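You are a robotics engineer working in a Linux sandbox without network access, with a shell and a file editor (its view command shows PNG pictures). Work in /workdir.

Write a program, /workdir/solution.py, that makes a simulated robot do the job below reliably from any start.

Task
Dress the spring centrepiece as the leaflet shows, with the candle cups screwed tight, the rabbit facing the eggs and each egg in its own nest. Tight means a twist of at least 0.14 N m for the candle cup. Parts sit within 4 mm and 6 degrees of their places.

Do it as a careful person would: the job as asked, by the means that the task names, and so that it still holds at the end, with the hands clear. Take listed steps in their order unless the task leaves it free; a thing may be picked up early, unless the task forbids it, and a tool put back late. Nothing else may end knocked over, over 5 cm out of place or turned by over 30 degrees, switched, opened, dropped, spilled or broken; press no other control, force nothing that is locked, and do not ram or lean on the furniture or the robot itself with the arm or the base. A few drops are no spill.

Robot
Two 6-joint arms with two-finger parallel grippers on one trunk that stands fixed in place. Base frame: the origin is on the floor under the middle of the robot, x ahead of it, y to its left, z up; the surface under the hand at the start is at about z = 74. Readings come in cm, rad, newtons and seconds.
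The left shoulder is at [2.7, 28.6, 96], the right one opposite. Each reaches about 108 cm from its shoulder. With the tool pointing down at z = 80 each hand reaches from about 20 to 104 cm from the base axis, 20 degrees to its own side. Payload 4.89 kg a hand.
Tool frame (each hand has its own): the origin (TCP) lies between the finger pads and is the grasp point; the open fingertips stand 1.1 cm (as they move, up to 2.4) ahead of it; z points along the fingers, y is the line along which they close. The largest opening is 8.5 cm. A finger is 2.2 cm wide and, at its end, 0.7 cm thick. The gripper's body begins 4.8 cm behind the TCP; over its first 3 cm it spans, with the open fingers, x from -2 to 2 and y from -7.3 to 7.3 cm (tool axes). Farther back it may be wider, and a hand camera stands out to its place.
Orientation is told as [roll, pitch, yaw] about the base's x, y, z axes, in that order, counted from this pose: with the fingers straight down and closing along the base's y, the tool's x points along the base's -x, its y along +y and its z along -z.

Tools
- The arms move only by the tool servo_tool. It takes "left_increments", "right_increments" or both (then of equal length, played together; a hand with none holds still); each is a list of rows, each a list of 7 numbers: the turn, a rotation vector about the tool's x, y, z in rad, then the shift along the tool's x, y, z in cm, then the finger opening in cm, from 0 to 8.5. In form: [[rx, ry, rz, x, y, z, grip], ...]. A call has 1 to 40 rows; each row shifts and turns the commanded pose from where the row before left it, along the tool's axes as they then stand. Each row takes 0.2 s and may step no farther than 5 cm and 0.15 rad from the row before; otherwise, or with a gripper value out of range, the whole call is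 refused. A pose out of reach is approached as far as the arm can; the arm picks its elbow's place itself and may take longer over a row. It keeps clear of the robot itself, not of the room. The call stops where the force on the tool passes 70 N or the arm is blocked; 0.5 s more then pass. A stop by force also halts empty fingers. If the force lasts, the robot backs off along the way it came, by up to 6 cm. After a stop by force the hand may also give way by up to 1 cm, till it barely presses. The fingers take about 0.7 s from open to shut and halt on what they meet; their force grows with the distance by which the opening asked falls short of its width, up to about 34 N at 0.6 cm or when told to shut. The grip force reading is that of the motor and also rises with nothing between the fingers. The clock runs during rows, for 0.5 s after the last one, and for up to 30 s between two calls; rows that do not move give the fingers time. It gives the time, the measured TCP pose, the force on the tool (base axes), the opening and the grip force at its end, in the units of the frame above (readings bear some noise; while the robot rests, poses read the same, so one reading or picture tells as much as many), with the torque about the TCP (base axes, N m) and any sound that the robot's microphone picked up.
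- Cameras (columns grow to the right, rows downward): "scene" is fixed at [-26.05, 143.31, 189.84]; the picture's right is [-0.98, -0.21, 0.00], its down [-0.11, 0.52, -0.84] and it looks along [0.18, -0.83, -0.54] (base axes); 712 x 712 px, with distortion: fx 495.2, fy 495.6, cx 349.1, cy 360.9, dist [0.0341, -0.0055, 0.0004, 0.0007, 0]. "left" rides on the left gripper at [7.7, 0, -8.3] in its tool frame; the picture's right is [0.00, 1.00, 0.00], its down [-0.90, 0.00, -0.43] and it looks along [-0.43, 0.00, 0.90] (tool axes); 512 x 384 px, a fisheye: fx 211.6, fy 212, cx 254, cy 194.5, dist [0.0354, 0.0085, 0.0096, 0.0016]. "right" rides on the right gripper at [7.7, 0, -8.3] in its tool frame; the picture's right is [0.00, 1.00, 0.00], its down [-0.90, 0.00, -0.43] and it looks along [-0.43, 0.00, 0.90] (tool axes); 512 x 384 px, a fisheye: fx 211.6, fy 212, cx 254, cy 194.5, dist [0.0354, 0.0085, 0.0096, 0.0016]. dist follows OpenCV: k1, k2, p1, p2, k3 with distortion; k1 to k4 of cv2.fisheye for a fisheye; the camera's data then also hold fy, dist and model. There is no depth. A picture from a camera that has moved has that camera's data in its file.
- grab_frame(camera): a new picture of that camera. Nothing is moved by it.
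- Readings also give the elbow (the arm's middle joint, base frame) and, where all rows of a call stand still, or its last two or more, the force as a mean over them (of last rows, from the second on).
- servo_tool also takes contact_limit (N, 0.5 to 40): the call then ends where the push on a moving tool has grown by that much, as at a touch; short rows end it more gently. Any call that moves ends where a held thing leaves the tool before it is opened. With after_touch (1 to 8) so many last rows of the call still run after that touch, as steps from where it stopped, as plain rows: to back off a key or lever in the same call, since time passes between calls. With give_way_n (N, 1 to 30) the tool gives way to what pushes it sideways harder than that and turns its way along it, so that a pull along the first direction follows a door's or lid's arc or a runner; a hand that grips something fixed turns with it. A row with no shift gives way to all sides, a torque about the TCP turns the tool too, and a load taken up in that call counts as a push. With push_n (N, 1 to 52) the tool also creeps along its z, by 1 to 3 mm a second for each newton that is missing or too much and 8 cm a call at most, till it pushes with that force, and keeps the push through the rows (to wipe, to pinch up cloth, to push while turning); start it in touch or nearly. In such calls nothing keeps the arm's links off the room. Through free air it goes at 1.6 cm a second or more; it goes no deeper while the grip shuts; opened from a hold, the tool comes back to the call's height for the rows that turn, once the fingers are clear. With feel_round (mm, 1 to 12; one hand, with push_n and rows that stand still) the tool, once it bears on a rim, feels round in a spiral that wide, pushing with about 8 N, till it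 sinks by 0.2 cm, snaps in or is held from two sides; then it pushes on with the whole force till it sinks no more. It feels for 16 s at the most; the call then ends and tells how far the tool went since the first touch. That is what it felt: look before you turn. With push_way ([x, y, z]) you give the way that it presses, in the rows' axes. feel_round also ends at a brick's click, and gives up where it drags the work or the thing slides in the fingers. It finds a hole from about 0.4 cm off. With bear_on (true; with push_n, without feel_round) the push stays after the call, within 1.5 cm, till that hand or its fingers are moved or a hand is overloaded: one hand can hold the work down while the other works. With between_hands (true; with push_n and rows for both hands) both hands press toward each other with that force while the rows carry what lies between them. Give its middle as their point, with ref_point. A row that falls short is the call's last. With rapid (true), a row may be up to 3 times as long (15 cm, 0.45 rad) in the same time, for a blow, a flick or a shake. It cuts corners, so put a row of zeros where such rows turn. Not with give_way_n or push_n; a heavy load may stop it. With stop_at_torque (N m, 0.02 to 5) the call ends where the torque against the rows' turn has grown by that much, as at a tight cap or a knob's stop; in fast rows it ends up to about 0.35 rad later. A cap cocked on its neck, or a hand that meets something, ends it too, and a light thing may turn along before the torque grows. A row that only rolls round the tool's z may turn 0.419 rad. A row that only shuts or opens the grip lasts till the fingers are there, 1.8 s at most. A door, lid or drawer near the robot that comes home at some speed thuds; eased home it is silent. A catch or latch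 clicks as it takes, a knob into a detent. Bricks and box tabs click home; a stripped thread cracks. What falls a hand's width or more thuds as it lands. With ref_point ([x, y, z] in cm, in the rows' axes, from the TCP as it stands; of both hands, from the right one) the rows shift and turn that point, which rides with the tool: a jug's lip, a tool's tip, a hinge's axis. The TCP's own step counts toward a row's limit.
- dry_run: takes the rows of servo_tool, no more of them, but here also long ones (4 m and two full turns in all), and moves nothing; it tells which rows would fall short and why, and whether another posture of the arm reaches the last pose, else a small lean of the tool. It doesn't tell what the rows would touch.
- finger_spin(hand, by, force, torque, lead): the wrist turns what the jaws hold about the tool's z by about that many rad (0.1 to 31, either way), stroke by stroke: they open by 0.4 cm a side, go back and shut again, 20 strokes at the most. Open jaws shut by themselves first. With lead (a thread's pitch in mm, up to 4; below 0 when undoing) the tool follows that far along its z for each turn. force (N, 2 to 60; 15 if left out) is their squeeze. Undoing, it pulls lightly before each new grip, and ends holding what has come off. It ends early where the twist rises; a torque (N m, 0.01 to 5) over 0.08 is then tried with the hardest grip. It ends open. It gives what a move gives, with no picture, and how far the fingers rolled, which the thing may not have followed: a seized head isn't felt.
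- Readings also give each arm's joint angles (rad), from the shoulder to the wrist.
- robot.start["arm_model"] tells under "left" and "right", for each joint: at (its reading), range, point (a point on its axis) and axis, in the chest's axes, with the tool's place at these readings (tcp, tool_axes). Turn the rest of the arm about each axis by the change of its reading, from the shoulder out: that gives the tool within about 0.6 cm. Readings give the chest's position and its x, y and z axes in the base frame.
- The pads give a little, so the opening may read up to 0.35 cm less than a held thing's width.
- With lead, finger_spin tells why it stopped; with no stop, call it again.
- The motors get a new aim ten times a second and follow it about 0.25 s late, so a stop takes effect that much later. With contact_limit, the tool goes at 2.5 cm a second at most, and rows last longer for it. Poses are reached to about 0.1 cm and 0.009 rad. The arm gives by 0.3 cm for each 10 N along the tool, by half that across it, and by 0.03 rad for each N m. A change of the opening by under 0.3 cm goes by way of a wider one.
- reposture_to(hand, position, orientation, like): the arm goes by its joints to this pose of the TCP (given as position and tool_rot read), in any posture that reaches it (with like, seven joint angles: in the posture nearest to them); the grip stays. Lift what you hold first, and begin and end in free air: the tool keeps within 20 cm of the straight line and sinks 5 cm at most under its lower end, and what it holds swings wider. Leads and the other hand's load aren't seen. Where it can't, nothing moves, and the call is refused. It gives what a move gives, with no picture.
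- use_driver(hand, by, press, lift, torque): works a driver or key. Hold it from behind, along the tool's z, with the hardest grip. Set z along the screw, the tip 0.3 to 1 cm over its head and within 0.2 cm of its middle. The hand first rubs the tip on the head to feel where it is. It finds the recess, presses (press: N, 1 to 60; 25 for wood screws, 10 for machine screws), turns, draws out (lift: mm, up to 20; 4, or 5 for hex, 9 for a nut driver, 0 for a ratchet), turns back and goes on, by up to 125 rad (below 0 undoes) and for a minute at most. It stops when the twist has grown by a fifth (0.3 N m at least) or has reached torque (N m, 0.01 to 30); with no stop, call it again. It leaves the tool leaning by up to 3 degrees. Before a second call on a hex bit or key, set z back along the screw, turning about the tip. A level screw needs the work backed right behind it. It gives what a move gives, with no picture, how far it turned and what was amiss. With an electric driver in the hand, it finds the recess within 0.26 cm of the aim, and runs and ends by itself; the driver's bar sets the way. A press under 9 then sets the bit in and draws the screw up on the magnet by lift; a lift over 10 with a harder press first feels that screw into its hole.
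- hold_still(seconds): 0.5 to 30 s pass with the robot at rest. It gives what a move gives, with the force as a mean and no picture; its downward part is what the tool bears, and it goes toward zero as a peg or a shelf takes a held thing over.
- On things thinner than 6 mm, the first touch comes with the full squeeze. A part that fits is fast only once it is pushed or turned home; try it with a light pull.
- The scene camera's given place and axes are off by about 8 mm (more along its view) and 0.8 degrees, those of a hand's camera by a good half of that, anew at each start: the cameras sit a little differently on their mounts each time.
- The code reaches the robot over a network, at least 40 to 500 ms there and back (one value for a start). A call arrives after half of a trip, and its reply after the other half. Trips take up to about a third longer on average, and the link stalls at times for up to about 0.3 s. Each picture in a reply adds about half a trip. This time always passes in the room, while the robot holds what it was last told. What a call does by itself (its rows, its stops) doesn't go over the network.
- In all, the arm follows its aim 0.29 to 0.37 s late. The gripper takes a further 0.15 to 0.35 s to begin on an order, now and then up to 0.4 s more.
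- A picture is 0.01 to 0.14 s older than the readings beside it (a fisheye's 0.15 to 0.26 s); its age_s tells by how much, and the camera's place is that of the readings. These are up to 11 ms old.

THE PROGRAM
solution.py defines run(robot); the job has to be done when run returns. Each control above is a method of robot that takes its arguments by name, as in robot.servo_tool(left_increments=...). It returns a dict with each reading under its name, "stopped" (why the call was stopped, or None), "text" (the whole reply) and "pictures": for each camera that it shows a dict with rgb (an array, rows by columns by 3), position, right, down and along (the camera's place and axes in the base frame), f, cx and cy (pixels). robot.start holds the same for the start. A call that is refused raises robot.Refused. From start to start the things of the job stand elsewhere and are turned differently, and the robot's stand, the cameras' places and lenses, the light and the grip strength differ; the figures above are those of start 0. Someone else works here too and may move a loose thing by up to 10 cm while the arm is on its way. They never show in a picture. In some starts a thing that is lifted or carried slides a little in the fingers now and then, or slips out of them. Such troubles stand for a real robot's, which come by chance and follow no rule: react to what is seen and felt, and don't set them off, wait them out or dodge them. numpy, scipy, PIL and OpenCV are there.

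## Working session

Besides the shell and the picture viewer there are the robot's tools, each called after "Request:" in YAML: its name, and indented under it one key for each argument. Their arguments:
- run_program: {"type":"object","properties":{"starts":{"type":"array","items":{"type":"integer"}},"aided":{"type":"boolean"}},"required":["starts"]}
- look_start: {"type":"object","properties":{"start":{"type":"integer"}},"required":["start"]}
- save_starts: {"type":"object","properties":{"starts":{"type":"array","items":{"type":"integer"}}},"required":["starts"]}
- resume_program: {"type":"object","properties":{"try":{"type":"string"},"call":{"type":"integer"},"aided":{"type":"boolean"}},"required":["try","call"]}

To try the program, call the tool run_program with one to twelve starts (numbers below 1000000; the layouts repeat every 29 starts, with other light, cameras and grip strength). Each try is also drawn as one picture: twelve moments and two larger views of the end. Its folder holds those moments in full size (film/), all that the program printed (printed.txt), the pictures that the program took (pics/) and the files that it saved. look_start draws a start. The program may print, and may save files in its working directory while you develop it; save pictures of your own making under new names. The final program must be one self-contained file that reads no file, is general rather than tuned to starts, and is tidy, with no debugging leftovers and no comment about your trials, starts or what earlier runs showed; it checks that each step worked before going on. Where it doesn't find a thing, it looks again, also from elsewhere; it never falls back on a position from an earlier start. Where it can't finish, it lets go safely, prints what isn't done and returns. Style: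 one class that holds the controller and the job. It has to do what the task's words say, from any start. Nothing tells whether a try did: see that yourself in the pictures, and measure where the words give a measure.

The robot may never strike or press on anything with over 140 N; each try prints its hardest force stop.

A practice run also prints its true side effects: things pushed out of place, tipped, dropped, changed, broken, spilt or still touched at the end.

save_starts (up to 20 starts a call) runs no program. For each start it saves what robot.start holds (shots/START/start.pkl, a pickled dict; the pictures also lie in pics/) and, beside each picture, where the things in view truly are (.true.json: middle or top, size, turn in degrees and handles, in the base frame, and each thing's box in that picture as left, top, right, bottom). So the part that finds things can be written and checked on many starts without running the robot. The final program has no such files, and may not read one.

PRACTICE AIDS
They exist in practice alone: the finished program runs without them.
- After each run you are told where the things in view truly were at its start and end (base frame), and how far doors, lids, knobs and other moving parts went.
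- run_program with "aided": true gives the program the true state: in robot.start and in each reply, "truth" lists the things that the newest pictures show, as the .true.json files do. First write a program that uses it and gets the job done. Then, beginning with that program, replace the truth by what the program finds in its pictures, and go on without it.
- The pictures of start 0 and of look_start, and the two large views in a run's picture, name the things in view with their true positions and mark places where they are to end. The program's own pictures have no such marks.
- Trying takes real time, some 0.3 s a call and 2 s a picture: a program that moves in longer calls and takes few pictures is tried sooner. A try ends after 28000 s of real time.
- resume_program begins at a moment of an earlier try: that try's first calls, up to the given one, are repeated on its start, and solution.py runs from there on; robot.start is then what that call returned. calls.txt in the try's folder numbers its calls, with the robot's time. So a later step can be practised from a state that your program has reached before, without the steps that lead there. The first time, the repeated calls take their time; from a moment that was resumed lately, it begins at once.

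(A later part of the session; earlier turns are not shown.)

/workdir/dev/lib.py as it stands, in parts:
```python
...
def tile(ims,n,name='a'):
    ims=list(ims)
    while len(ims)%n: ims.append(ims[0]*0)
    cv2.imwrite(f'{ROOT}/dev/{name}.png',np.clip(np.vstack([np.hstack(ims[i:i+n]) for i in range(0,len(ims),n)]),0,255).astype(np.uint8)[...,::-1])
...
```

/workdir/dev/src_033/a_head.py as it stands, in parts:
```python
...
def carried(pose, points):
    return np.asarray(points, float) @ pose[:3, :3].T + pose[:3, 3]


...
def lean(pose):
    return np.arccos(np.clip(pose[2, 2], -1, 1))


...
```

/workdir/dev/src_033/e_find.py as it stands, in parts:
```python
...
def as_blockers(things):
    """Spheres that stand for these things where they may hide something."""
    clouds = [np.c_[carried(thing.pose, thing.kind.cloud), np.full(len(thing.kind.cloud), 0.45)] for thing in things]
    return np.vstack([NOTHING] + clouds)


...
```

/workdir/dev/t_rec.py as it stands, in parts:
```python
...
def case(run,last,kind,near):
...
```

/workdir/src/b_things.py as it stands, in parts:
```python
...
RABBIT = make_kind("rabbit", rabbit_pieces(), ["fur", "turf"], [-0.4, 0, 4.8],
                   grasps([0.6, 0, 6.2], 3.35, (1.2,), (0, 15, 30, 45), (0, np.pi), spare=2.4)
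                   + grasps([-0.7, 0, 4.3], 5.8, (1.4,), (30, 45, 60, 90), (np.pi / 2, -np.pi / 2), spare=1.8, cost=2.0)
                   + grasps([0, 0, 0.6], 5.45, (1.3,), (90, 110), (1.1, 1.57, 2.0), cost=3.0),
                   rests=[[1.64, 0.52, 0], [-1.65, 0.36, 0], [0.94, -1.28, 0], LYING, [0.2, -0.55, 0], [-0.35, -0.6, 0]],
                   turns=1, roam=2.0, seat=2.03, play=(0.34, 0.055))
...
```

```bash
cd /workdir && cat src/s_job.py | sed -n 1,520p
```

```text
# ---------------------------------------------------------------- the job

# Camera stations of the left hand from the bed's middle (mirrored for the right): ahead, aside, up, yaw and pitch.
WIDE_LOOKS = [(-8, 40, 30, 0, 0), (12, 36, 28, 0, -0.2), (4, 20, 29, -1.57, 0), (-10, 12, 30, 0, 0)]
CLOSE_LOOKS = [(-2, 6, 16, -1.2, 0), (1, 2, 18, 0, 0.2), (-2, -4, 16, 1.2, 0), (-7, 0, 16, 0, -0.4)]
LAST_LOOKS = [(-2, 14, 24, -1.0, 0), (-6, 8, 24, 0, -0.2), (-2, -2, 24, 1.0, 0)]
OPEN = 8.5
HOVER = 2.6
# A candle's end that is more mottled than this has the wick.
WICK = 0.021
# The cups' thread: its pitch in mm, its length in rad, the height of a cup's foot at its end and the twist in N m.
PITCH, THREAD, SCREWED_DOWN, TIGHT = 1.2, 18.5, 2.95, 0.2


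class Centrepiece:
    """Drives both arms and dresses the centrepiece. A step that goes wrong raises RuntimeError and is tried again."""

    def __init__(self, robot):
        self.robot = robot
        self.reading = dict(robot.start)
        self.arms = {hand: arm_geometry(robot.start, hand) for hand in HANDS}
        self.aim = {hand: self.tool(hand) for hand in HANDS}
        self.grip = dict.fromkeys(HANDS, OPEN)
        self.mounts, self.casts = {}, dict.fromkeys(HANDS, np.zeros(3))
        for hand in HANDS:
            picture = robot.start["pictures"][hand]
            camera = frame(picture["position"], np.transpose([picture[axis] for axis in ("right", "down", "along")]))
            self.mounts[hand] = inv(self.tool(hand)) @ camera
        self.height = 74.0
        self.bed = self.table = self.held = self.origin = None
        self.bed_lost = False
        self.solids = [solid(np.eye(4), [20, -200, 0], [200, 200, self.height + 11])]
        self.leaflet = Record(kind=LEAFLET, pose=None)
        self.things = [Record(kind=kind, pose=None, last=None, views=[], place=None, fresh=False, misses=[])
                       for kind, count in STOCK for _ in range(count)]
        self.places = [Record(kind=kind, pose=frame([a, b, kind.seat], yawed(yaw)), mouth=kind.mouth, done=False)
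                       for kind, a, b, yaw in STEPS]

    # ------------------------------------------------------------ moving

    def tool(self, hand):
        axes = Rotation.from_euler("xyz", self.reading[hand + "_tool_rot"]).as_matrix()
        return frame(self.reading[hand + "_position"], axes @ DOWN)

    def call(self, name, **arguments):
        """Use one of the robot's controls, and draw the remembered aims toward where the hands really are."""
        self.reading.update(getattr(self.robot, name)(**arguments))
        for hand in HANDS:
            aim, tool = self.aim[hand], self.tool(hand)
            trust = 1.0 if gap(aim, tool) > 0.2 or twist(aim, tool) > 0.03 else 0.3
            error = inv(aim) @ tool
            self.aim[hand] = nudged(aim, trust * np.r_[error[:3, 3], turn_vector(error[:3, :3])])
        if self.held:
            self.held.thing.pose = self.tool(self.held.hand) @ self.held.pose
            if self.reading[self.held.hand + "_width"] < self.held.width - min(1.0, 0.5 * self.held.width):
                thing, self.held = self.held.thing, None
                self.lose(thing)
                raise RuntimeError(f"the {thing.kind.name} slipped out of the fingers")
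        return self.reading["stopped"]

    def play(self, hand, poses, **options):
        """Send a hand through these poses; tells why it was stopped, if it was."""
        for first in range(0, len(poses), 40):
            part = poses[first:first + 40]
            steps = [inv(a) @ b for a, b in zip([self.aim[hand]] + part, part)]
            rows = [np.r_[turn_vector(step[:3, :3]), step[:3, 3], self.grip[hand]].tolist() for step in steps]
            self.aim[hand] = part[-1]
            if self.call("servo_tool", **{hand + "_increments": rows}, **options):
                break
        return self.reading["stopped"]

    def line(self, hand, corners, step):
        """Poses from the hand's aim through these corners, with a pause at each so that it isn't cut."""
        poses = []
        for a, b in zip([self.aim[hand]] + corners, corners):
            if gap(a, b) > 0.01 or twist(a, b) > 0.001:
                poses += poses[-1:] + between(self.arms[hand], a, b, step)
        return poses or corners[-1:]

    def go(self, hand, corners, step=3.0):
        """Move through free air, and make sure of having arrived."""
        stopped = self.play(hand, self.line(hand, corners, step))
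        if stopped or gap(self.tool(hand), corners[-1]) > 1.0:
            self.call("hold_still", seconds=1.0)
            raise RuntimeError(f"the {hand} hand didn't get where it was sent ({stopped or 'it fell short'})")

    def set_grip(self, hand, opening):
        self.grip[hand] = float(opening)
        self.play(hand, [self.aim[hand]])

    def known(self, without=None):
        return [thing for thing in [self.leaflet] + self.things if thing.pose is not None and thing is not without]

    def scene(self, without=None):
        bed = [] if self.bed is None else [solid(self.bed, [-10.3, -18.3, 0], [10.3, 18.3, BED_TOP])]
        return Record(tree=cKDTree(np.vstack([as_blockers(self.known(without))[:, :3], -UP])), solids=self.solids + bed)

    def bulk(self, hand):
        """Spheres for a hand and for what it holds, in its tool frame."""
        if self.held and self.held.hand == hand:
            cloud = carried(self.held.pose, self.held.thing.kind.cloud[::2])
            return np.vstack([hand_spheres(self.held.width), np.c_[cloud, np.zeros(len(cloud))]])
        return hand_spheres(max(self.grip[hand], self.reading[hand + "_width"]))

    def body(self, hand, poses=None):
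        """Spheres for a whole arm at these tool poses, or as it stands."""
        return arm_spheres(self.arms[hand], np.array([self.aim[hand]] if poses is None else poses), self.bulk(hand))

    def arm_is_clear(self, hand, tool, thing):
        return room(self.scene(thing), arm_spheres(self.arms[hand], tool[None], NOTHING))[0] > 0.5

    def route(self, hand, target, others=NOTHING):
        """A load is carried low; an empty hand stays above anything that may have been put in its way."""
        load = self.held.thing if self.held and self.held.hand == hand else None
        return find_route(self.arms[hand], self.scene(load), self.bulk(hand), self.aim[hand], target,
                          self.height + (0 if load else 14.5), others)

    def travel(self, hand, target, then=()):
        """Go to a pose clear of everything; the other hand makes way, also for the poses that are to follow."""
        other = OTHER[hand]
        busy = self.held and self.held.hand == other
        for _ in range(2):
            corners = self.route(hand, target, self.body(other) if busy else NOTHING)
            if corners is None:
                raise RuntimeError(f"no free way for the {hand} hand")
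            if busy or self.make_way(other, self.body(hand, self.line(hand, corners, 4.0) + list(then))):
                return self.go(hand, corners, 2.2 if self.held and not busy else 3.5)
            # The other hand may be hemmed in by this one, which then has to give it room to rise.
            self.make_way(hand, self.body(other, [shifted(self.aim[other], up * UP) for up in (0, 6, 12)]))
        raise RuntimeError(f"the {other} hand can't make way")

    def make_way(self, hand, spheres):
        """Take a hand out of the way of these spheres, no farther than needed; tells whether it is."""
        if apart(self.body(hand), spheres)[0] > 4:
            return True
        side, scene = SIDE[hand], self.scene()
        spots = [shifted(self.aim[hand], [-back, side * out, up]) for back, out, up in block([0, 10], [12, 24], [4, 12])]
        spots += [pointing([x, side * y, 108]) for x, y in ((40, 45), (40, 60), (26, 68))]
        for spot in sorted(spots, key=lambda spot: gap(spot, self.aim[hand])):
            body = self.body(hand, [spot])
            if posture(self.arms[hand], spot).fine and room(scene, body)[0] > 3 and apart(body, spheres)[0] > 5:
                corners = self.route(hand, spot, self.body(OTHER[hand]))
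                if corners:
                    self.go(hand, corners, 3.5)
                    return True
        return False

    # ------------------------------------------------------------ looking

    def view(self, picture, hand, grippers):
        return make_view(picture, hand, self.mounts[hand], self.casts[hand], grippers)

    def look(self, *hands):
        self.call("hold_still", seconds=0.5)
        grippers = {hand: (self.tool(hand), self.reading[hand + "_width"]) for hand in HANDS}
        return [self.view(self.robot.grab_frame(camera=hand)["pictures"][hand], hand, grippers) for hand in hands]

    def tour(self, stations, offset=0.0):
        """Pictures by each hand from these stations round the bed."""
        views = []
        for hand in HANDS:
            self.grip[hand], side = OPEN, SIDE[hand]
            for ahead, aside, up, yaw, pitch in stations:
                place = self.bed[:3, 3] + [ahead - abs(offset), side * (aside + offset), up]
                self.travel(hand, within_reach(self.arms[hand], pointing(place, side * yaw, pitch)))
                views += self.look(hand)
        return views

    def spot_bed(self, views):
        """The bed's pose from these pictures, or else from other places."""
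        for x, y, hand in itertools.product((55, 68), (12, -5), HANDS):
            sightings = [rings for rings in (find_bed(view, self.height) for view in views) if rings]
            if sightings:
                return max(sightings, key=lambda rings: len(rings.numbers)).bed
            self.travel(hand, pointing([x, SIDE[hand] * y, self.height + 31]))
            views = self.look(hand)
        raise RuntimeError("the bed wasn't found")

    def calibrate_cameras(self):
        """Calibrate both cameras on the bed's rings; gives the pictures that were taken for it."""
        grippers = {hand: (self.tool(hand), OPEN) for hand in HANDS}
        views = [self.view(self.robot.start["pictures"][hand], hand, grippers) for hand in HANDS]
        for offset in (0.0, 2.0, -2.0):
            self.bed = self.spot_bed(views)
            self.leaflet.pose = frame(self.bed[:3, 3] + [12, 0, 0])
            views, mounts, bed = self.tour(WIDE_LOOKS + CLOSE_LOOKS, offset), self.mounts, self.bed
            for reach, turning in ((2.1, 0.036), (0.45, 0.0)):
                mounts, bed, counts = calibrate(views, mounts, bed, reach, turning)
                self.casts = {hand: np.median([view.cast for view in views if view.hand == hand], 0) for hand in HANDS}
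                views = [make_view(view.picture, view.hand, mounts[view.hand], self.casts[view.hand], view.grippers)
                         for view in views]
            if min(counts) >= 30:
                self.mounts, self.bed = mounts, bed
                return views
            views = self.look_round(self.bed[:3, 3])
        raise RuntimeError("the cameras don't show the bed's rings well enough")

    def get_bearings(self):
        """Find the bed, the table, the leaflet and all that lies about."""
        views = self.calibrate_cameras()
        self.height = self.bed[2, 3]
        views = [view for view in views if view.tool[2, 3] > self.height + 22]
        self.table = find_table(views, self.height)
        if self.table is None:
            raise RuntimeError("the table wasn't found")
        self.leaflet.pose = find_leaflet(views, self.bed).pose
        self.find_missing(views, fallen=False)
        self.solids = furniture(self.table) + racks(self.known(), self.height)
        if any(thing.pose is None for thing in self.things if thing.kind.holds):
            self.find_missing(self.tour(WIDE_LOOKS, 5.0), fallen=True)
            self.solids = furniture(self.table) + racks(self.known(), self.height)

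    def find_missing(self, views, fallen, near=None):
        """Search these pictures for the things whose whereabouts aren't known, over the table or near a point."""
        (front, right, _), (back, left, _) = self.table
        spots = block(np.arange(front, back, 0.7), np.arange(right, left, 0.7), self.height + np.arange(1, 7.5))
        behind = carried(inv(self.leaflet.pose), spots)
        spots = spots[(behind[:, 0] < -1) | (np.abs(behind[:, 1]) > 22)]
        if near is not None:
            spots = spots[np.linalg.norm((spots - near)[:, :2], axis=1) < 20]
        on_bed = (np.abs(carried(inv(self.bed), spots)[:, :2]) < [11, 19]).all(1)
        regions = (spots[~on_bed], spots[on_bed & fallen & (spots[:, 2] > self.height + BED_TOP)])
        proofs = [(region, evidence(views, region)) for region in regions if len(region)]
        for kind, _ in STOCK:
            missing, fits = [thing for thing in self.things if thing.kind is kind and thing.pose is None], []
            for region, proof in proofs:
                if sum(found.score > 0.68 for found in fits) < len(missing):
                    colour = proof(lambda view: likeness(view, kind.tints[:1]) * over_table(view, self.table, self.leaflet.pose))
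                    fits += search(kind, len(missing), fallen or kind is BALL, views, region, colour / 255, self.height,
                                   self.known())
            for thing, found in zip(missing, sorted(fits, key=lambda found: -found.score)):
                thing.pose, thing.views = found.pose, found.views[:2]

    def lose(self, thing):
        """Note that a thing isn't where it was thought to be."""
        if thing.place:
            thing.place.done = False
        thing.last, thing.pose, thing.place = carried(thing.pose, thing.kind.core), None, None

    def stations(self, point, rises, distances):
        """The hands and their poses in free air from which a camera is aimed at a point."""
        scene, options = self.scene(), []
        for hand in HANDS:
            self.grip[hand] = OPEN
            poses = outlooks(self.mounts[hand], point, rises, distances)
            poses = poses[posture(self.arms[hand], poses).fine]
            options += [(hand, pose) for pose in poses[room(scene, self.body(hand, poses)) > 3]] if len(poses) else []
        return options

    def look_round(self, point):
        """Three pictures of a point from above, each from as far from the others as the hands can get."""
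        options, views = self.stations(point, (0.95, 1.2), (28,)), []
        for _ in options[:3]:
            hand, pose = max(options, key=lambda option: min(
                [25] + [gap(option[1] @ self.mounts[option[0]], view.pose) for view in views])
                - 0.15 * gap(option[1], self.aim[option[0]]) - 2 * twist(option[1], self.aim[option[0]]))
            self.travel(hand, pose)
            views += self.look(hand)
        return views

    def look_for(self, thing):
        """Search for a thing round the spot where it was last, and then all over the table."""
        thing.fresh = True
        if thing.pose is None and thing.last is not None:
< truncated lines 265-269 >
...sing(self.tour(WIDE_LOOKS, offset), True)
        if thing.pose is None:
            raise LookupError(f"the {thing.kind.name} wasn't found")

    def wick_mark(self, thing, pose):
        """How mottled the top of a fallen candle looks if this is its pose; undecided if no camera can see it."""
        top, blockers, axis = candle_top(thing.kind, pose), as_blockers(self.known(thing)), pose[:3, 2]

        def sight(station):
            eye = (station[1] @ self.mounts[station[0]])[:3, 3]
            return facing(eye, top, axis) * (not hidden(eye, top, blockers).any())

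        best = max(self.stations(top.mean(0), (0.55, 0.75, 0.95), (20, 26)), key=sight, default=None)
        if best is None or sight(best) < 0.018:
            return WICK
        self.travel(*best)
        view, = self.look(best[0])
        return min(mottle(view, top + by * axis) for by in np.arange(-1.5, 1.6, 0.25))

    def watch(self, hand, then, seen=()):
        """Bring a hand's camera to where it best shows how the other one holds its thing; tells whether it went.

        If the thing has been seen already, the hand goes only to a place that would show much more.
        """
        thing, holder = self.held.thing, OTHER[hand]
        self.grip[hand] = OPEN
        point = carried(thing.pose, thing.kind.middle * 0.7)
        poses = np.concatenate([[self.aim[hand]], outlooks(self.mounts[hand], point, (0.55, 0.75, 0.95), (25, 31, 40))])
        poses = poses[posture(self.arms[hand], poses).fine]
        body, holding = self.body(hand, poses), self.body(holder, [self.aim[holder], *then])
        poses = poses[(room(self.scene(thing), body) > 3) & (apart(body, holding) > 4)]
        blockers = np.vstack([as_blockers(self.known(thing)),
                              arm_spheres(self.arms[holder], self.aim[holder], hand_spheres(self.held.width))])
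        cameras = [view.pose for view in seen] or [self.aim[holder] @ self.mounts[holder]]
        so_far = sum(insight(thing.kind, thing.pose, camera[:3, 3], blockers) for camera in cameras)
        options = []
        for pose in poses:
            camera, fingers = pose @ self.mounts[hand], posed(pose, hand_spheres(OPEN))
            left = doubt(so_far + insight(thing.kind, thing.pose, camera[:3, 3], np.vstack([blockers, fingers])))
            if not seen or left < doubt(so_far) - 0.045 and gap(pose, self.aim[hand]) > 3:
                options.append((12 * left + 8 * (1 - unit(point - camera[:3, 3]) @ camera[:3, 2])
                                + 0.004 * gap(pose, self.aim[hand]) + 0.1 * twist(pose, self.aim[hand]), pose))
        for _, pose in sorted(options, key=lambda option: option[0])[:12]:
            corners = self.route(hand, pose, self.body(holder))
            if corners:
                self.go(hand, corners, 3.5)
                return True
        return False

    def follow_bed(self, views):
        """Keep track of small shifts of the bed by the rings that are still in sight, and notice if it has gone."""
        blockers = as_blockers(self.known())
        rims = [carried(self.bed, lathe([(radius + 0.4, BED_TOP)], 6) + [a, b, 0]) for a, b, radius in RINGS]
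        clear = np.array([[facing(view.pose[:3, 3], rim, UP) > 0.012 and sees(view, rim).all()
                           and not hidden(view.pose[:3, 3], rim, blockers).any() for rim in rims] for view in views])
        self.bed_lost, counts = False, []
        for reach, turning, share in ((0.45, 0.0, 0.25), (1.5, 0.048, 0.5)):
            sightings = []
            for view, in_sight in zip(views, clear):
                rings = find_rings(view, self.bed, reach, turning)
                keep = in_sight[rings.numbers]
                sightings.append((view, Record(numbers=np.array(rings.numbers, int)[keep], pixels=rings.pixels[keep])))
            counts.append(sum(len(rings.numbers) for _, rings in sightings))
            if counts[-1] >= max(4, share * clear.sum()):
                return self.move_bed(fit_bed(self.bed, sightings))
        self.bed_lost = clear.sum() >= 10 and counts[0] < 0.25 * clear.sum()

    def regain_bed(self):
        if self.bed_lost:
            self.move_bed(self.spot_bed(self.look_round(self.bed[:3, 3])))
            self.bed_lost = False

    def move_bed(self, pose):
        for thing in self.things:
            if thing.place:
                thing.pose = pose @ inv(self.bed) @ thing.pose
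        self.bed = pose

    def fit_held(self, views):
        """See how the held thing really sits in the fingers."""
        thing, tool = self.held.thing, self.tool(self.held.hand)
        kind, blockers = thing.kind, as_blockers(self.known(thing))

        def fitted(pose, tilting=0.15, reach=0.8):
            return fit(kind, pose, views, [0.6, 0.3, 0.6] + [tilting] * 3, blockers, reach=reach, axes=tool[:3, :3])

        found = fitted(thing.pose)
        slips = block([0.3, 1.0, 1.8, 2.7], [0], [0])
        if found.score < 0.6:
            slips = block([-0.8, 0.3, 1.0, 1.8, 2.7], [0, -0.25, 0.25, -0.55, 0.55], spins(kind))
        starts = [shifted(nudged(tool, [0, 0, 0, 0, angle, 0]) @ nudged(self.held.pose, [0, 0, 0, 0, 0, spin]), -down * UP)
                  for down, angle, spin in slips]
        if kind is BALL:
            starts.append(along_bark(carried(found.pose, kind.core), views))
        slid = max(map(fitted, starts), key=lambda found: found.merit)
        if slid.score > 0.5 and slid.merit > 1.25 * max(found.merit, 0) + 2:
            found = fitted(slid.pose)
        if kind is BALL:
            # A thin stem can settle its own width off, so start again all round.
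            starts = [found.pose @ frame(kind.core, turn(by)) @ frame(-kind.core) for by in lathe([(0.1, 0), (0.22, 0)], 6)]
            swung = max((fitted(pose, reach=0.3) for pose in starts), key=lambda found: found.merit)
            found = fitted(swung.pose, reach=0.3) if swung.merit > found.merit + 1.5 else found
        upright = frame(found.pose[:3, 3], thing.pose[:3, :3])
        if twist(aligned(kind, found.pose, upright), found.pose) < kind.wobble:
            found = fitted(upright, 0.002)
        if found.score > 0.4:
            thing.pose, self.held.pose = found.pose, inv(tool) @ found.pose
        return found

    def measure(self, thing, place, views):
        """Fit a thing in its place, and judge whether it sits there as it should."""
        kind, goal, blockers = thing.kind, self.bed @ place.pose, as_blockers(self.known(thing))
        fitted = lambda pose: fit(kind, pose, views, [1, 1, 0.5, 0.1, 0.1, 0.2], blockers, self.height + place.mouth)
        found = fitted(goal)
        if found.score < 0.75 and not kind.racked:
            starts = [recognise(kind, carried(goal, kind.core), True, views, self.height, blockers).pose]
            starts += [nudged(goal, [x, y, 0.6, 0.22 * y, -0.22 * x, spin])
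                       for x, y, _ in lathe([(0.7, 0)], 6) for spin in spins(kind)]
            tipped = max(map(fitted, starts), key=lambda found: found.merit)
            found = fitted(tipped.pose) if tipped.merit > 1.25 * max(found.merit, 0) + 2 else found
        ideal = aligned(kind, found.pose, goal)
        off = np.linalg.norm(carried(found.pose, kind.core) - carried(ideal, kind.core))
        limits = kind.play * (1.3 if thing.place else 1.0)
        found.good = found.score > 0.45 and (limits > [off, twist(found.pose, ideal)]).all()
        return found

    def inspect(self, thing, place, views):
        """Whether a thing sits in its place, with a second look in doubt; if it doesn't, note where it is."""
        found = self.measure(thing, place, views)
        if not found.good:
            found = self.measure(thing, place, self.look_round(carried(self.bed @ place.pose, thing.kind.core)))
        if found.good:
            thing.pose, thing.views = self.bed @ place.pose, []
        elif found.score > 0.45:
            thing.pose, thing.views, thing.place, place.done = found.pose, found.views[:2], None, False
        else:
            self.lose(thing)
        return found.good

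    def check_neighbours(self, thing, views):
        """Whether the loose things round a thing are still where they were; any that has been moved is looked for."""
        near = [other for other in self.things if other is not thing and other.pose is not None
                and not other.place and not other.fresh and gap(other.pose, thing.pose) < 30]
        moved = [other for other in near if is_absent(other.kind, other.pose, views, as_blockers(self.known(other)),
                                                      floor_for(other.kind, other.pose, self.height))]
        for other in moved:
            self.lose(other)
        for other in moved:
            self.attempt(self.look_for, other)
        return not moved

    # ------------------------------------------------------------ planning

    def rate(self, thing, pose):
        """The grasps for a thing at this pose; a hand and a hold that have gone wrong with it cost more."""
        rated = rate_grasps(self.arms, self.scene(thing), thing.kind, pose, thing.kind.holds)
        for key, grasp in rated.items():
            grasp.cost += 0.8 * thing.misses.count(key) ** 2 + 0.3 * sum(hand == key[0] for hand, _ in thing.misses)
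        return rated

    def choose(self, place):
        """The thing that lies in this place's way, or else the one that leaves the easiest work for the other places."""
        loose = [thing for thing in self.things if thing.kind is place.kind and not thing.place]
        for thing in loose:
            if thing.pose is None and thing.last is not None:
                self.attempt(self.look_for, thing)
        if all(thing.pose is None for thing in loose):
            self.look_for(loose[0])
        loose = [thing for thing in loose if thing.pose is not None]
        wanted = carried(self.bed @ place.pose, place.kind.cloud)
        distance = lambda thing: cdist(carried(thing.pose, place.kind.cloud), wanted).min()
        nearest = min(loose, key=distance)
        if len(loose) == 1 or distance(nearest) < 0.8:
            return nearest
        places = [place] + [other for other in self.places if other.kind is place.kind and not other.done and other is not place]
        picks = [self.rate(thing, thing.pose) for thing in loose]
        puts = [self.rate(nearest, self.bed @ other.pose) for other in places[:len(loose)]]
        least = lambda rated: min([grasp.cost for grasp in rated.values()], default=100)
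        costs = np.array([[min(match_grasps(pick, put).cost, least(pick) + least(put) + 7) for pick in picks]
                          for put in puts])
        costs[0] *= 1.2
        return loose[linear_sum_assignment(costs)[1][0]]

    def resting_places(self, thing):
        """For each of some free spots, nearest first: the ways to put a thing down there for a while."""
        kind = thing.kind
        if kind is FENCE:
            yield [place for place in self.places if place.kind is kind and not place.done]
            return
        (front, right, _), (back, left, _) = self.table
        spots = block(np.arange(front + 8, back - 8, 2), np.arange(right + 8, left - 8, 2), [self.height + 2])
        scene = self.scene(thing)
        scene.solids = scene.solids[1:]
        free = room(scene, np.c_[spots, np.zeros(len(spots))][:, None], enough=10.0)
        way = np.linalg.norm(spots - thing.pose[:3, 3], axis=1) + 0.7 * np.linalg.norm(spots - self.bed[:3, 3], axis=1)
        cost = np.where(free > kind.radius + 1, way + 1.5 * (10 - free) ** 2, np.inf)
        ways = [axes for axes in postures(kind, True)[::3] if abs(axes[2, 2]) < 0.2 or axes[2, 2] > 0.99 and not kind.racked]
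        for _ in range(8):
            if cost.min() == np.inf:
                return
            spot, places = spots[cost.argmin()], []
            cost[np.linalg.norm(spots - spot, axis=1) < 9] = np.inf
            for axes in ways:
                pose = frame([*(spot - axes @ kind.middle)[:2], self.height - (kind.corners @ axes[2]).min()], axes)
                places.append(Record(kind=kind, pose=inv(self.bed) @ pose, mouth=pose[2, 3] - self.height))
            yield places

    def plan(self, thing, place):
        """How to take a thing to its place: in one go, by way of a spot that suits better, or from hand to hand."""
        picks, puts = self.rate(thing, thing.pose), self.rate(thing, self.bed @ place.pose)
        best = match_grasps(picks, puts)
        best.place = place
        if best.cost > 7.5 and picks and puts:
            for number, rests in enumerate(self.resting_places(thing)):
                for rest in (rest for rest in rests if not is_alike(thing.kind, thing.pose, self.bed @ rest.pose)):
                    rated = self.rate(thing, self.bed @ rest.pose)
                    first = match_grasps(picks, rated)
                    first.place, first.cost = rest, first.cost + onward_cost(thing.kind, rated, puts) + 1.5
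                    best = first if first.cost < best.cost else best
                if number >= 1 and best.cost < 14:
                    break
        if best.cost == np.inf and picks and thing.kind is FENCE:
            takers = {hand for hand, _ in puts}
            hand, number = min(picks, key=lambda key: picks[key].cost + 5 * (OTHER[key[0]] not in takers))
            best = Record(hand=hand, number=number, pick=picks[hand, number], put=None, place=place, cost=0.0)
        if best.cost == np.inf:
            self.lose(thing)
            raise LookupError(f"no grasp takes the {thing.kind.name} to its place")
        best.hold = thing.kind.holds[best.number]
        return best

    # ------------------------------------------------------------ handling

    def approach(self, thing, plan):
        """Bring the hand before a thing and look: the tool pose for the grasp, or None if it needs a new plan."""
        hand, kind, before = plan.hand, thing.kind, thing.pose
        self.grip[hand] = min(OPEN, plan.hold.opening + np.clip(plan.pick.room - 0.6, 0, 1.0))
        self.travel(hand, backed(plan.pick.tool, 7), [plan.pick.tool])
        views, blockers = self.look(hand), as_blockers(self.known(thing))
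        found = refit(kind, before, views, self.height, blockers)
        if not self.check_neighbours(thing, views):
            return None
        if found.score < 0.45 or np.linalg.norm(carried(found.pose, kind.core) - carried(before, kind.core)) > 1.0:
            self.lose(thing)
            self.look_for(thing)
            return None
        both = refit(kind, found.pose, views + thing.views, self.height, blockers, 0.3)
        thing.pose = both.pose if both.score > found.score - 0.15 else found.pose
        tool = aligned(kind, before, thing.pose) @ inv(before) @ plan.pick.tool
        close = gap(tool, plan.pick.tool) < 0.3 + 0.5 * max(plan.pick.room, 0)
        return tool if close and self.arm_is_clear(hand, tool, thing) else None
```

```bash
cd /workdir && cat src/s_job.py | sed -n 520,1000p; cat dev/fake.py
```

```text
    def seize(self, thing, hand, hold, tool):
        """Go down over a thing, shut the fingers and make sure by their opening that they hold it."""
        opening = self.grip[hand]
        self.play(hand, self.line(hand, [backed(tool, 6), tool], 0.5), contact_limit=6)
        if gap(self.tool(hand), tool) < 0.45:
            self.set_grip(hand, 0)
            width = self.reading[hand + "_width"]
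            if abs(width - hold.width) < 0.35 + 0.15 * hold.width:
                pose = inv(self.tool(hand)) @ thing.pose
                pose[1, 3] -= carried(pose, hold.point)[1]
                return Record(hand=hand, thing=thing, pose=pose, width=width, opening=hold.opening)
            self.set_grip(hand, opening)
        self.go(hand, [backed(self.aim[hand], 7)], 1.5)
        raise RuntimeError(f"the fingers missed the {thing.kind.name}")

    def pick(self, thing, plan, tool):
        """Take a thing up, noting the place that it leaves; tells whether it came free."""
        in_hole = thing.kind.racked and lean(thing.pose) < 0.15
        self.origin = Record(kind=thing.kind, pose=inv(self.bed) @ thing.pose,
                             mouth=thing.pose[2, 3] - self.height + (2 if in_hole else 0))
        self.held = self.seize(thing, plan.hand, plan.hold, tool)
        for other in self.things:
            other.fresh = False
        if self.is_caught():
            self.release(plan.pick.room)
            return False
        self.go(plan.hand, [shifted(self.aim[plan.hand], 2.2 * UP)], 0.6)
        return True

    def is_caught(self):
        """Whether the held thing is a cup whose thread has taken, so that the bed would come along; tried by a light pull."""
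        hand, thing = self.held.hand, self.held.thing
        if thing.kind is not CUP or all(gap(thing.pose, self.bed @ place.pose) > 2 for place in self.places[:2]):
            return False
        low = self.aim[hand]
        self.play(hand, self.line(hand, [shifted(low, 0.9 * UP)], 0.3))
        caught = self.reading[hand + "_wrist_force"][2] < -5
        if caught:
            self.play(hand, self.line(hand, [low], 0.3))
        return caught

    def hand_over(self, place):
        """Pass a fence that lay flat to the other hand, which takes it by its top; gives its grasp for the place."""
        thing, giver, taker = self.held.thing, self.held.hand, OTHER[self.held.hand]
        meeting = find_meeting(self.arms, self.scene(thing), self.held, self.height)
        if meeting is None:
            raise RuntimeError("the hands have no room to pass the fence")
        self.travel(giver, meeting.offer)
        self.watch(taker, [])
        self.fit_held(self.look(*HANDS))
        self.grip[taker] = meeting.hold.opening + 0.6
        self.travel(taker, backed(thing.pose @ meeting.grasp, 7))
        self.fit_held(self.look(*HANDS))
        self.release(1.0, self.seize(thing, taker, meeting.hold, thing.pose @ meeting.grasp))
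        grasp = self.rate_held(place)
        if grasp is None:
            raise RuntimeError(f"the {taker} hand doesn't reach the fence's place")
        return grasp

    def rate_held(self, place):
        """The best tool pose that puts the held thing in this place, as it now sits in the fingers."""
        held = self.held
        hold = Record(tool=inv(held.pose), opening=held.opening, cost=0.0)
        rated = rate_grasps({held.hand: self.arms[held.hand]}, self.scene(held.thing), place.kind, self.bed @ place.pose, [hold])
        return rated.get((held.hand, 0))

    def lower(self, place, tool, touches):
        """Let the held thing down into its place, feeling round wider after each earlier touch; tells if it went in."""
        hand, thing = self.held.hand, self.held.thing
        depth = place.mouth - place.pose[2, 3]
        high = lambda: thing.pose[2, 3] - self.height - place.pose[2, 3]
        press = lambda **options: self.play(hand, [self.aim[hand]] * 4, push_n=8, push_way=(-self.aim[hand][2, :3]).tolist(),
                                            **options)
        way = self.line(hand, [shifted(tool, UP * (depth + 0.8)), shifted(tool, -0.7 * UP)], 0.3)
        if "blocked" in (self.play(hand, way, contact_limit=4) or ""):
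            raise RuntimeError(f"the {hand} arm was blocked")
        for options in ({}, {"feel_round": 2.5 + 0.5 * touches}):
            if touches and max(0.3, depth - 0.45) < high() < depth + 0.9:
                press(**options)
        if 0.3 < high() < depth - 0.45:
            press(give_way_n=2)
        aside = np.linalg.norm((thing.pose - self.bed @ place.pose)[:2, 3])
        if not depth:
            return high() < 0.8
        return high() < 0.15 and aside < 1.2 or high() < np.clip(depth - 0.6, 0.35, 0.75) and aside < 0.7

    def put(self, place, grasp):
        """Carry the held thing over a place, look at it there with both cameras, set it in and let go."""
        hand, thing = self.held.hand, self.held.thing
        rise = UP * (place.mouth - place.pose[2, 3] + HOVER)
        tool, touches = grasp.tool, 0
        self.travel(hand, shifted(tool, rise), [tool, backed(tool, 7)])
        self.watch(OTHER[hand], [tool, backed(tool, 7)])
        for _ in range(6):
            views = self.look(*HANDS)
            self.follow_bed(views)
            if self.bed_lost and place is not self.origin:
                raise RuntimeError("the bed isn't where it was")
            if self.watch(OTHER[hand], [tool, backed(tool, 7)], views):
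                views += self.look(OTHER[hand])
            self.fit_held(views)
            before, tool = tool, aligned(thing.kind, thing.pose, self.bed @ place.pose) @ inv(self.held.pose)
            if gap(tool, before) > 0.8 or twist(tool, before) > 0.12 or not self.arm_is_clear(hand, tool, thing):
                grasp = self.rate_held(place)
                if grasp is None:
                    raise RuntimeError(f"the {thing.kind.name} has slid too far in the fingers")
                tool = grasp.tool
                self.travel(hand, shifted(tool, rise), [tool, backed(tool, 7)])
                self.watch(OTHER[hand], [tool, backed(tool, 7)])
            elif self.lower(place, tool, touches) or self.is_caught():
                return self.release(grasp.room)
            else:
                touches += 1
                self.go(hand, [shifted(tool, rise)], 0.6)
        raise RuntimeError(f"the {thing.kind.name} didn't go into its place")

    def release(self, spare, taken_over=None):
        """Open the holding fingers, wider if there is room to spare, and draw them back."""
        held, self.held = self.held, taken_over
        self.set_grip(held.hand, min(OPEN, held.opening + np.clip(spare - 0.6, 0, 1.0)))
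        self.go(held.hand, [backed(self.aim[held.hand], 7)], 1.2)

    def put_back(self):
        """Put the held thing back where it was, or else on a free spot."""
        for place in itertools.chain([self.origin], *self.resting_places(self.held.thing)):
            grasp = self.rate_held(place)
            if grasp:
                return self.put(place, grasp)

    def let_go(self):
        """Lower the held thing onto whatever is beneath it, and open the fingers."""
        thing, hand = self.held.thing, self.held.hand
        foot = carried(thing.pose, thing.kind.corners)[:, 2].min()
        self.play(hand, self.line(hand, [shifted(self.aim[hand], UP * (self.height - foot))], 0.4), contact_limit=4)
        self.lose(thing)
        self.release(0.0)

    def spin(self, hand, by):
        """Turn what is between the fingers; tells how far they rolled and whether the twist reached TIGHT."""
        stopped = self.call("finger_spin", hand=hand, by=by, force=15, torque=TIGHT, lead=np.copysign(PITCH, by))
        return abs(self.reading["fingers rolled"]), "torque" in (stopped or "")

    def tighten(self, thing, place):
        """Screw a cup down on its stud; if it binds before the end of the thread, undo it and begin again."""
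        upright = [hold for hold in CUP.holds if hold.tool[2, 2] < -0.999][:1]
        rated = rate_grasps(self.arms, self.scene(thing), CUP, self.bed @ place.pose, upright)
        if not rated:
            raise RuntimeError("no hand reaches the candle cup from straight above")
        (hand, _), grasp = min(rated.items(), key=lambda item: item[1].cost + 0.02 * gap(item[1].tool, self.aim[item[0][0]]))
        self.grip[hand] = 6.5
        self.travel(hand, backed(grasp.tool, 5), [nudged(grasp.tool, [0, 0, 0, 0, 0, k * np.pi / 4]) for k in range(8)])
        self.play(hand, self.line(hand, [grasp.tool], 0.5), contact_limit=6)
        turned = 0.0
        for _ in range(4):
            rolled, tight = self.spin(hand, 24)
            turned += rolled
            if tight and turned > 0.6 * THREAD:
                place.pose = shifted(place.pose, UP * (SCREWED_DOWN - place.pose[2, 3]))
                thing.pose, thing.place, place.done = self.bed @ place.pose, place, True
            elif tight:
                self.spin(hand, -THREAD)
                turned = 0.0
            if place.done or turned > 2.5 * THREAD:
                break
        self.set_grip(hand, 6.5)
        self.go(hand, [shifted(self.aim[hand], 7 * UP)], 1.2)
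        if not place.done:
            raise RuntimeError("the candle cup didn't screw down tight")

    # ------------------------------------------------------------ the work

    def attempt(self, step, *arguments):
        """Do a step; if it goes wrong, say why and give the trouble."""
        try:
            step(*arguments)
        except (RuntimeError, LookupError, ValueError, self.robot.Refused) as trouble:
            print(f"Trouble: {trouble}.")
            return trouble
        return None

    def fill(self, place):
        """One attempt to bring the right thing a step nearer to its place."""
        self.regain_bed()
        thing = self.choose(place)
        if thing.kind.tints == ["wax"] and lean(thing.pose) > 0.6:
            thing.pose = max(thing.pose, end_for_end(thing.kind, thing.pose), key=lambda pose: self.wick_mark(thing, pose))
        plan = self.plan(thing, place)
        try:
            tool = self.approach(thing, plan)
            if tool is None:
                return
            if not self.pick(thing, plan, tool):
                return self.tighten(thing, place)
            self.put(plan.place, plan.put or self.hand_over(place))
        except (RuntimeError, self.robot.Refused):
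            thing.misses.append((plan.hand, plan.number))
            raise
        views = self.look(*HANDS)
        self.follow_bed(views)
        self.regain_bed()
        if plan.place is not place:
            found = refit(thing.kind, thing.pose, views, self.height, as_blockers(self.known(thing)), 1.6)
            thing.pose, thing.views = found.pose, views
        elif not self.inspect(thing, place, views):
            raise RuntimeError(f"the {thing.kind.name} doesn't sit right")
        elif thing.kind is CUP:
            self.tighten(thing, place)
        else:
            thing.place, place.done = place, True

    def dress(self):
        """Fill the open places in the leaflet's order; a candle waits for its cup."""
        for number, place in enumerate(self.places):
            patience = 10 * all(other.done for other in self.places[:number] if gap(other.pose, place.pose) < 2.5)
            while patience > 0 and not place.done:
                patience -= 5 if isinstance(self.attempt(self.fill, place), LookupError) else 1
                for step in (self.put_back, self.let_go):
                    if self.held:
                        self.attempt(step)

    def review(self):
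        """Look the work over, and open any place again whose thing no longer sits in it."""
        views = self.tour(LAST_LOOKS)
        for thing in self.things:
            if thing.place and thing.kind is not CUP:
                self.inspect(thing, thing.place, best_views(views, carried(thing.pose, thing.kind.core), 4))

    def run(self):
        if self.attempt(self.get_bearings) is None:
            for _ in range(3):
                self.dress()
                self.attempt(self.review)
                if all(place.done for place in self.places):
                    break
        for hand in HANDS:
            self.attempt(self.travel, hand, pointing([42, SIDE[hand] * 42, 108]))
        left = [place.kind.name for place in self.places if not place.done]
        print("Not done: " + ", ".join(left) + "." if left else "The centrepiece is dressed.")


def run(robot):
    Centrepiece(robot).run()
exec(open('/workdir/dev/lib.py').read()); exec(open('/workdir/src/s_job.py').read())
def offline(s):
    class Rb: Refused=ValueError; start=pickle.load(open(f'/workdir/shots/{s}/start.pkl','rb'))
    return Centrepiece(Rb)
def at_record(name,n):
    R=Run(name); s=int(name.split('start')[1])%29; c=offline(s); v=R.view(n); r=v.rec
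    c.bed=r['bed']; c.height=c.bed[2,3]; c.table=r.get('table') or world(s)['table']
    c.mounts={h:[x for x in R.rec if x['hand']==h][-1]['mount'] for h in HANDS}
    for t in v.things:
        if t.kind is LEAFLET: c.leaflet.pose=t.pose
        else: [o for o in c.things if o.kind is t.kind and o.pose is None][0].pose=t.pose
    first=[x for x in R.rec if x['n']>50][0]
    c.solids=furniture(c.table)+racks([Record(kind=KIND[k],pose=p) for k,p in first['things']],c.height)
    for h,(T,w) in r['grippers'].items(): c.aim[h]=T; c.grip[h]=w; c.reading[h+'_position']=T[:3,3]; c.reading[h+'_tool_rot']=Rotation.from_matrix(T[:3,:3]@DOWN).as_euler('xyz'); c.reading[h+'_width']=w
    if r['held']:
        _,_,h,t=min((np.linalg.norm(carried(t.pose,t.kind.core)-T[:3,3]),id(t),h,t) for t in c.known() if t.kind.name==r['held'] for h,(T,w) in r['grippers'].items())
        c.held=Record(hand=h,thing=t,pose=inv(c.aim[h])@t.pose,width=r['grippers'][h][1],opening=r['grippers'][h][1]+1)
    return c
```

```bash
cd /workdir && cat > dev/t_y.py <<'E'
__name__='x'
exec(open('/workdir/dev/t_rec.py').read())
import re
_s=search
def search(kind,count,fallen,views,spots,strength,height,known):
    fits=_s(kind,count,fallen,views,spots,strength,height,known)
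    taken=cKDTree(as_blockers(known)[:,:3])
    for f in fits:
        d=taken.query(carried(f.pose,kind.cloud))[0]
        print('    fit',carried(f.pose,kind.core),'lean %.0f score %.2f shown %.2f merit %.1f overlap %.2f %.2f'%(np.degrees(lean(f.pose)),f.score,f.shown,f.merit,np.mean(d<.6),np.mean(d<.4)))
    return fits
for d in sorted(glob.glob('runs/035_start*')+glob.glob('runs/023_start*'))[int(sys.argv[1])::2]:
    L=open(d+'/log.txt').read().split('\n')
    for i,l in enumerate(L):
        if 'rabbit slipped' in l:
            l2=[x for x in L[i:] if 'SEARCH rabbit [' in x]
            if not l2: continue
            l2=l2[0]; print(l2)
            n=int(l2[1:].split()[0]); near=[float(x) for x in re.search(r'rabbit \[(.*?)\]',l2).group(1).split()]
            case(d[5:],n,RABBIT,near)
tile(ims,6,'ab'[int(sys.argv[1])])
E
(python dev/t_y.py 0 > /tmp/y0 2>&1 & python dev/t_y.py 1 > /tmp/y1 2>&1; wait); cat /tmp/y0 /tmp/y1; sed -n '/^def fit(/,/^def is_absent/p' src/d_fit.py
```

```text
[197 625] SEARCH rabbit [ 80.6  -12.99  76.98] (array([73.37,  2.65, 81.55]), 0)
Traceback (most recent call last):
  File "/workdir/dev/t_y.py", line 20, in <module>
    case(d[5:],n,RABBIT,near)
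    ~~~~^^^^^^^^^^^^^^^^^^^^^
  File "<string>", line 3, in case
  File "<string>", line 6, in at_record
  File "<string>", line 73, in view
KeyError: 197
[181 543] SEARCH rabbit [72.37 -7.62 77.01] None
Traceback (most recent call last):
  File "/workdir/dev/t_y.py", line 20, in <module>
    case(d[5:],n,RABBIT,near)
    ~~~~^^^^^^^^^^^^^^^^^^^^^
  File "<string>", line 3, in case
  File "<string>", line 6, in at_record
  File "<string>", line 73, in view
KeyError: 181
def fit(kind, pose, views, slack, blockers=NOTHING, floor=-np.inf, reach=0.8, axes=np.eye(3)):
    """Fit a thing's outline to pictures. slack: how far it may shift along the axes and turn about them."""
    reaches = [reach] + [r for r in (1.2, 0.8, 0.5, 0.3, 0.2, 0.15) if kind.radius / 60 < r < reach]
    fits = [draw_to_edges(kind, pose, views, slack, blockers, floor, reaches, axes)]
    if kind.rims:
        # Rings inside one another can settle a wall's thickness off, so start again all round.
        fits += [draw_to_edges(kind, shifted(fits[0].pose, by), views, slack, blockers, floor, (0.25, 0.2, 0.15), axes)
                 for by in lathe([(0.38, 0)], 6)]
    found = max(fits, key=lambda found: found.merit)
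    if kind.turns == 24:
        axis = found.pose[:3, 2]
        spin = np.arctan2(axis[1], axis[0]) if lean(found.pose) > 0.15 else 0.0
        found.pose = frame(found.pose[:3, 3], turn(swing(UP, axis)) @ yawed(spin))
    return found


def insight(kind, pose, eye, blockers):
    """What a picture from the eye would tell about the place of a thing's foot and its turn, as an information matrix."""
    points, normals = outline(kind, pose, eye, 0.5)
    rows = np.c_[normals, np.cross(points - pose[:3, 3], normals)][~hidden(eye, points, blockers)]
    return rows.T @ rows / (0.01 + (np.linalg.norm(eye - pose[:3, 3]) / 250) ** 2)


def doubt(information):
    """How unsure the place of a thing's foot and its lean remain, given this information."""
    return np.sqrt(np.diag(inv(information + np.diag([2.0] * 3 + [40.0] * 3))) @ [1, 1, 1, 4, 4, 0])


def is_absent(kind, pose, views, blockers, floor):
```

```bash
cd /workdir && sed -i "s/+glob.glob('runs\/023_start\*')//" dev/t_y.py && (python dev/t_y.py 0 > /tmp/y0 2>&1 & python dev/t_y.py 1 > /tmp/y1 2>&1; wait); cat /tmp/y0 /tmp/y1; sed -n '/^def draw_to_edges(/,/^def fit(/p' src/d_fit.py
```

```text
[188 514] SEARCH rabbit [ 61.86 -12.27  76.98] None
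    fit [68.21  1.09 79.36] lean 34 score 0.56 shown 0.84 merit 18.8 overlap 0.24 0.17
035_start200 rabbit 49.2s (array([68.21,  1.09, 79.36]), np.float64(33.57262658236909))
  plan right [0.6, 0, 6.2] 3.35  cost 2.1 room 0.9 2.0
[248 684] SEARCH rabbit [40.2   6.01 76.98] (array([38.93,  8.26, 76.35]), 98)
    fit [38.93  8.26 76.35] lean 98 score 0.80 shown 3.00 merit 167.1 overlap 0.00 0.00
035_start200 rabbit 2.7s (array([38.93,  8.26, 76.35]), np.float64(98.12137954771389))
  plan left [-0.7, 0, 4.3] 5.8 relay cost 10.2 room 2.0 2.0
[220 600] SEARCH rabbit [ 80.16 -10.9   76.96] None
035_start203 rabbit 39.1s None
[206 555] SEARCH rabbit [63.18 -6.99 77.  ] (array([56.3 , 12.39, 79.06]), 101)
    fit [56.3  12.39 79.06] lean 101 score 0.75 shown 3.00 merit 133.0 overlap 0.00 0.00
035_start205 rabbit 3.9s (array([56.3 , 12.39, 79.06]), np.float64(101.23041564687499))
  plan left [-0.7, 0, 4.3] 5.8 relay cost 10.5 room 1.4 2.0
[216 594] SEARCH rabbit [ 78.92 -13.6   76.98] None
    fit [ 81.29 -15.83  81.09] lean 47 score 0.67 shown 2.94 merit 110.2 overlap 0.02 0.01
035_start208 rabbit 47.7s (array([ 81.29, -15.83,  81.09]), np.float64(46.75565890428734))
  plan right [0.6, 0, 6.2] 3.35  cost 3.1 room 0.6 2.0
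[173 503] SEARCH rabbit [74.05  2.55 77.03] None
035_start214 rabbit 44.9s None
[210 593] SEARCH rabbit [57.04 17.33 77.01] (array([55.  , 25.09, 78.81]), 0)
    fit [55.   25.09 78.81] lean 0 score 0.76 shown 2.93 merit 113.3 overlap 0.00 0.00
035_start206 rabbit 3.5s (array([55.  , 25.09, 78.81]), np.float64(0.0037738507508621845))
  plan left [0.6, 0, 6.2] 3.35  cost 1.6 room 2.0 2.0
[224 594] SEARCH rabbit [76.35 -1.61 76.97] None
035_start213 rabbit 48.1s None
[236 653] SEARCH rabbit [71.78 -8.26 76.99] None
    fit [73.94 -8.   81.42] lean 36 score 0.57 shown 2.96 merit 75.9 overlap 0.01 0.00
035_start218 rabbit 37.8s (array([73.94, -8.  , 81.42]), np.float64(35.99172526317971))
  plan right [0.6, 0, 6.2] 3.35  cost 1.6 room 1.5 2.0
def draw_to_edges(kind, pose, views, slack, blockers, floor, reaches, axes):
    """Move an outline onto the edges in the pictures, looking for them within each of the reaches in turn."""
    moved = np.zeros(6)
    for reach in reaches:
        middle = carried(pose, kind.middle)
        normal, pull = np.diag(1 / np.square(slack)), -moved / np.square(slack)
        hits = shown = merit = 0.0
        for view in views:
            eye = view.pose[:3, 3]
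            points, normals = outline(kind, pose, eye, max(0.3, kind.radius / 25))
            visible = sees(view, points) & (points[:, 2] > floor) & ~hidden(eye, points, blockers)
            if visible.sum() < 6:
                continue
            out, clear, scale = find_edges(view, kind, points[visible], normals[visible], reach)
            rows = np.c_[normals @ axes, np.cross(points - middle, normals) @ axes][visible]
            noise = np.hypot(0.5 / scale, 0.06 + kind.radius / 300)
            weight = clear / (1 + (out / np.maximum(noise, 0.5 * reach)) ** 2) ** 2 / noise ** 2 / 3
            normal, pull = normal + rows.T @ (rows * weight[:, None]), pull + rows.T @ (weight * out)
            matched = clear * np.exp(-0.5 * (out / (1.5 * noise)) ** 2)
            hits, shown = hits + matched.sum() / len(points), shown + visible.mean()
            merit += (matched - 0.3).sum()
        step = np.linalg.solve(normal, pull)
        moved += step
        pose = frame(middle + axes @ step[:3], turn(axes @ step[3:])) @ shifted(pose, -middle)
    return Record(pose=pose, score=hits / max(shown, 0.4) / kind.crisp, shown=shown, merit=merit, views=views)


def fit(kind, pose, views, slack, blockers=NOTHING, floor=-np.inf, reach=0.8, axes=np.eye(3)):
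```

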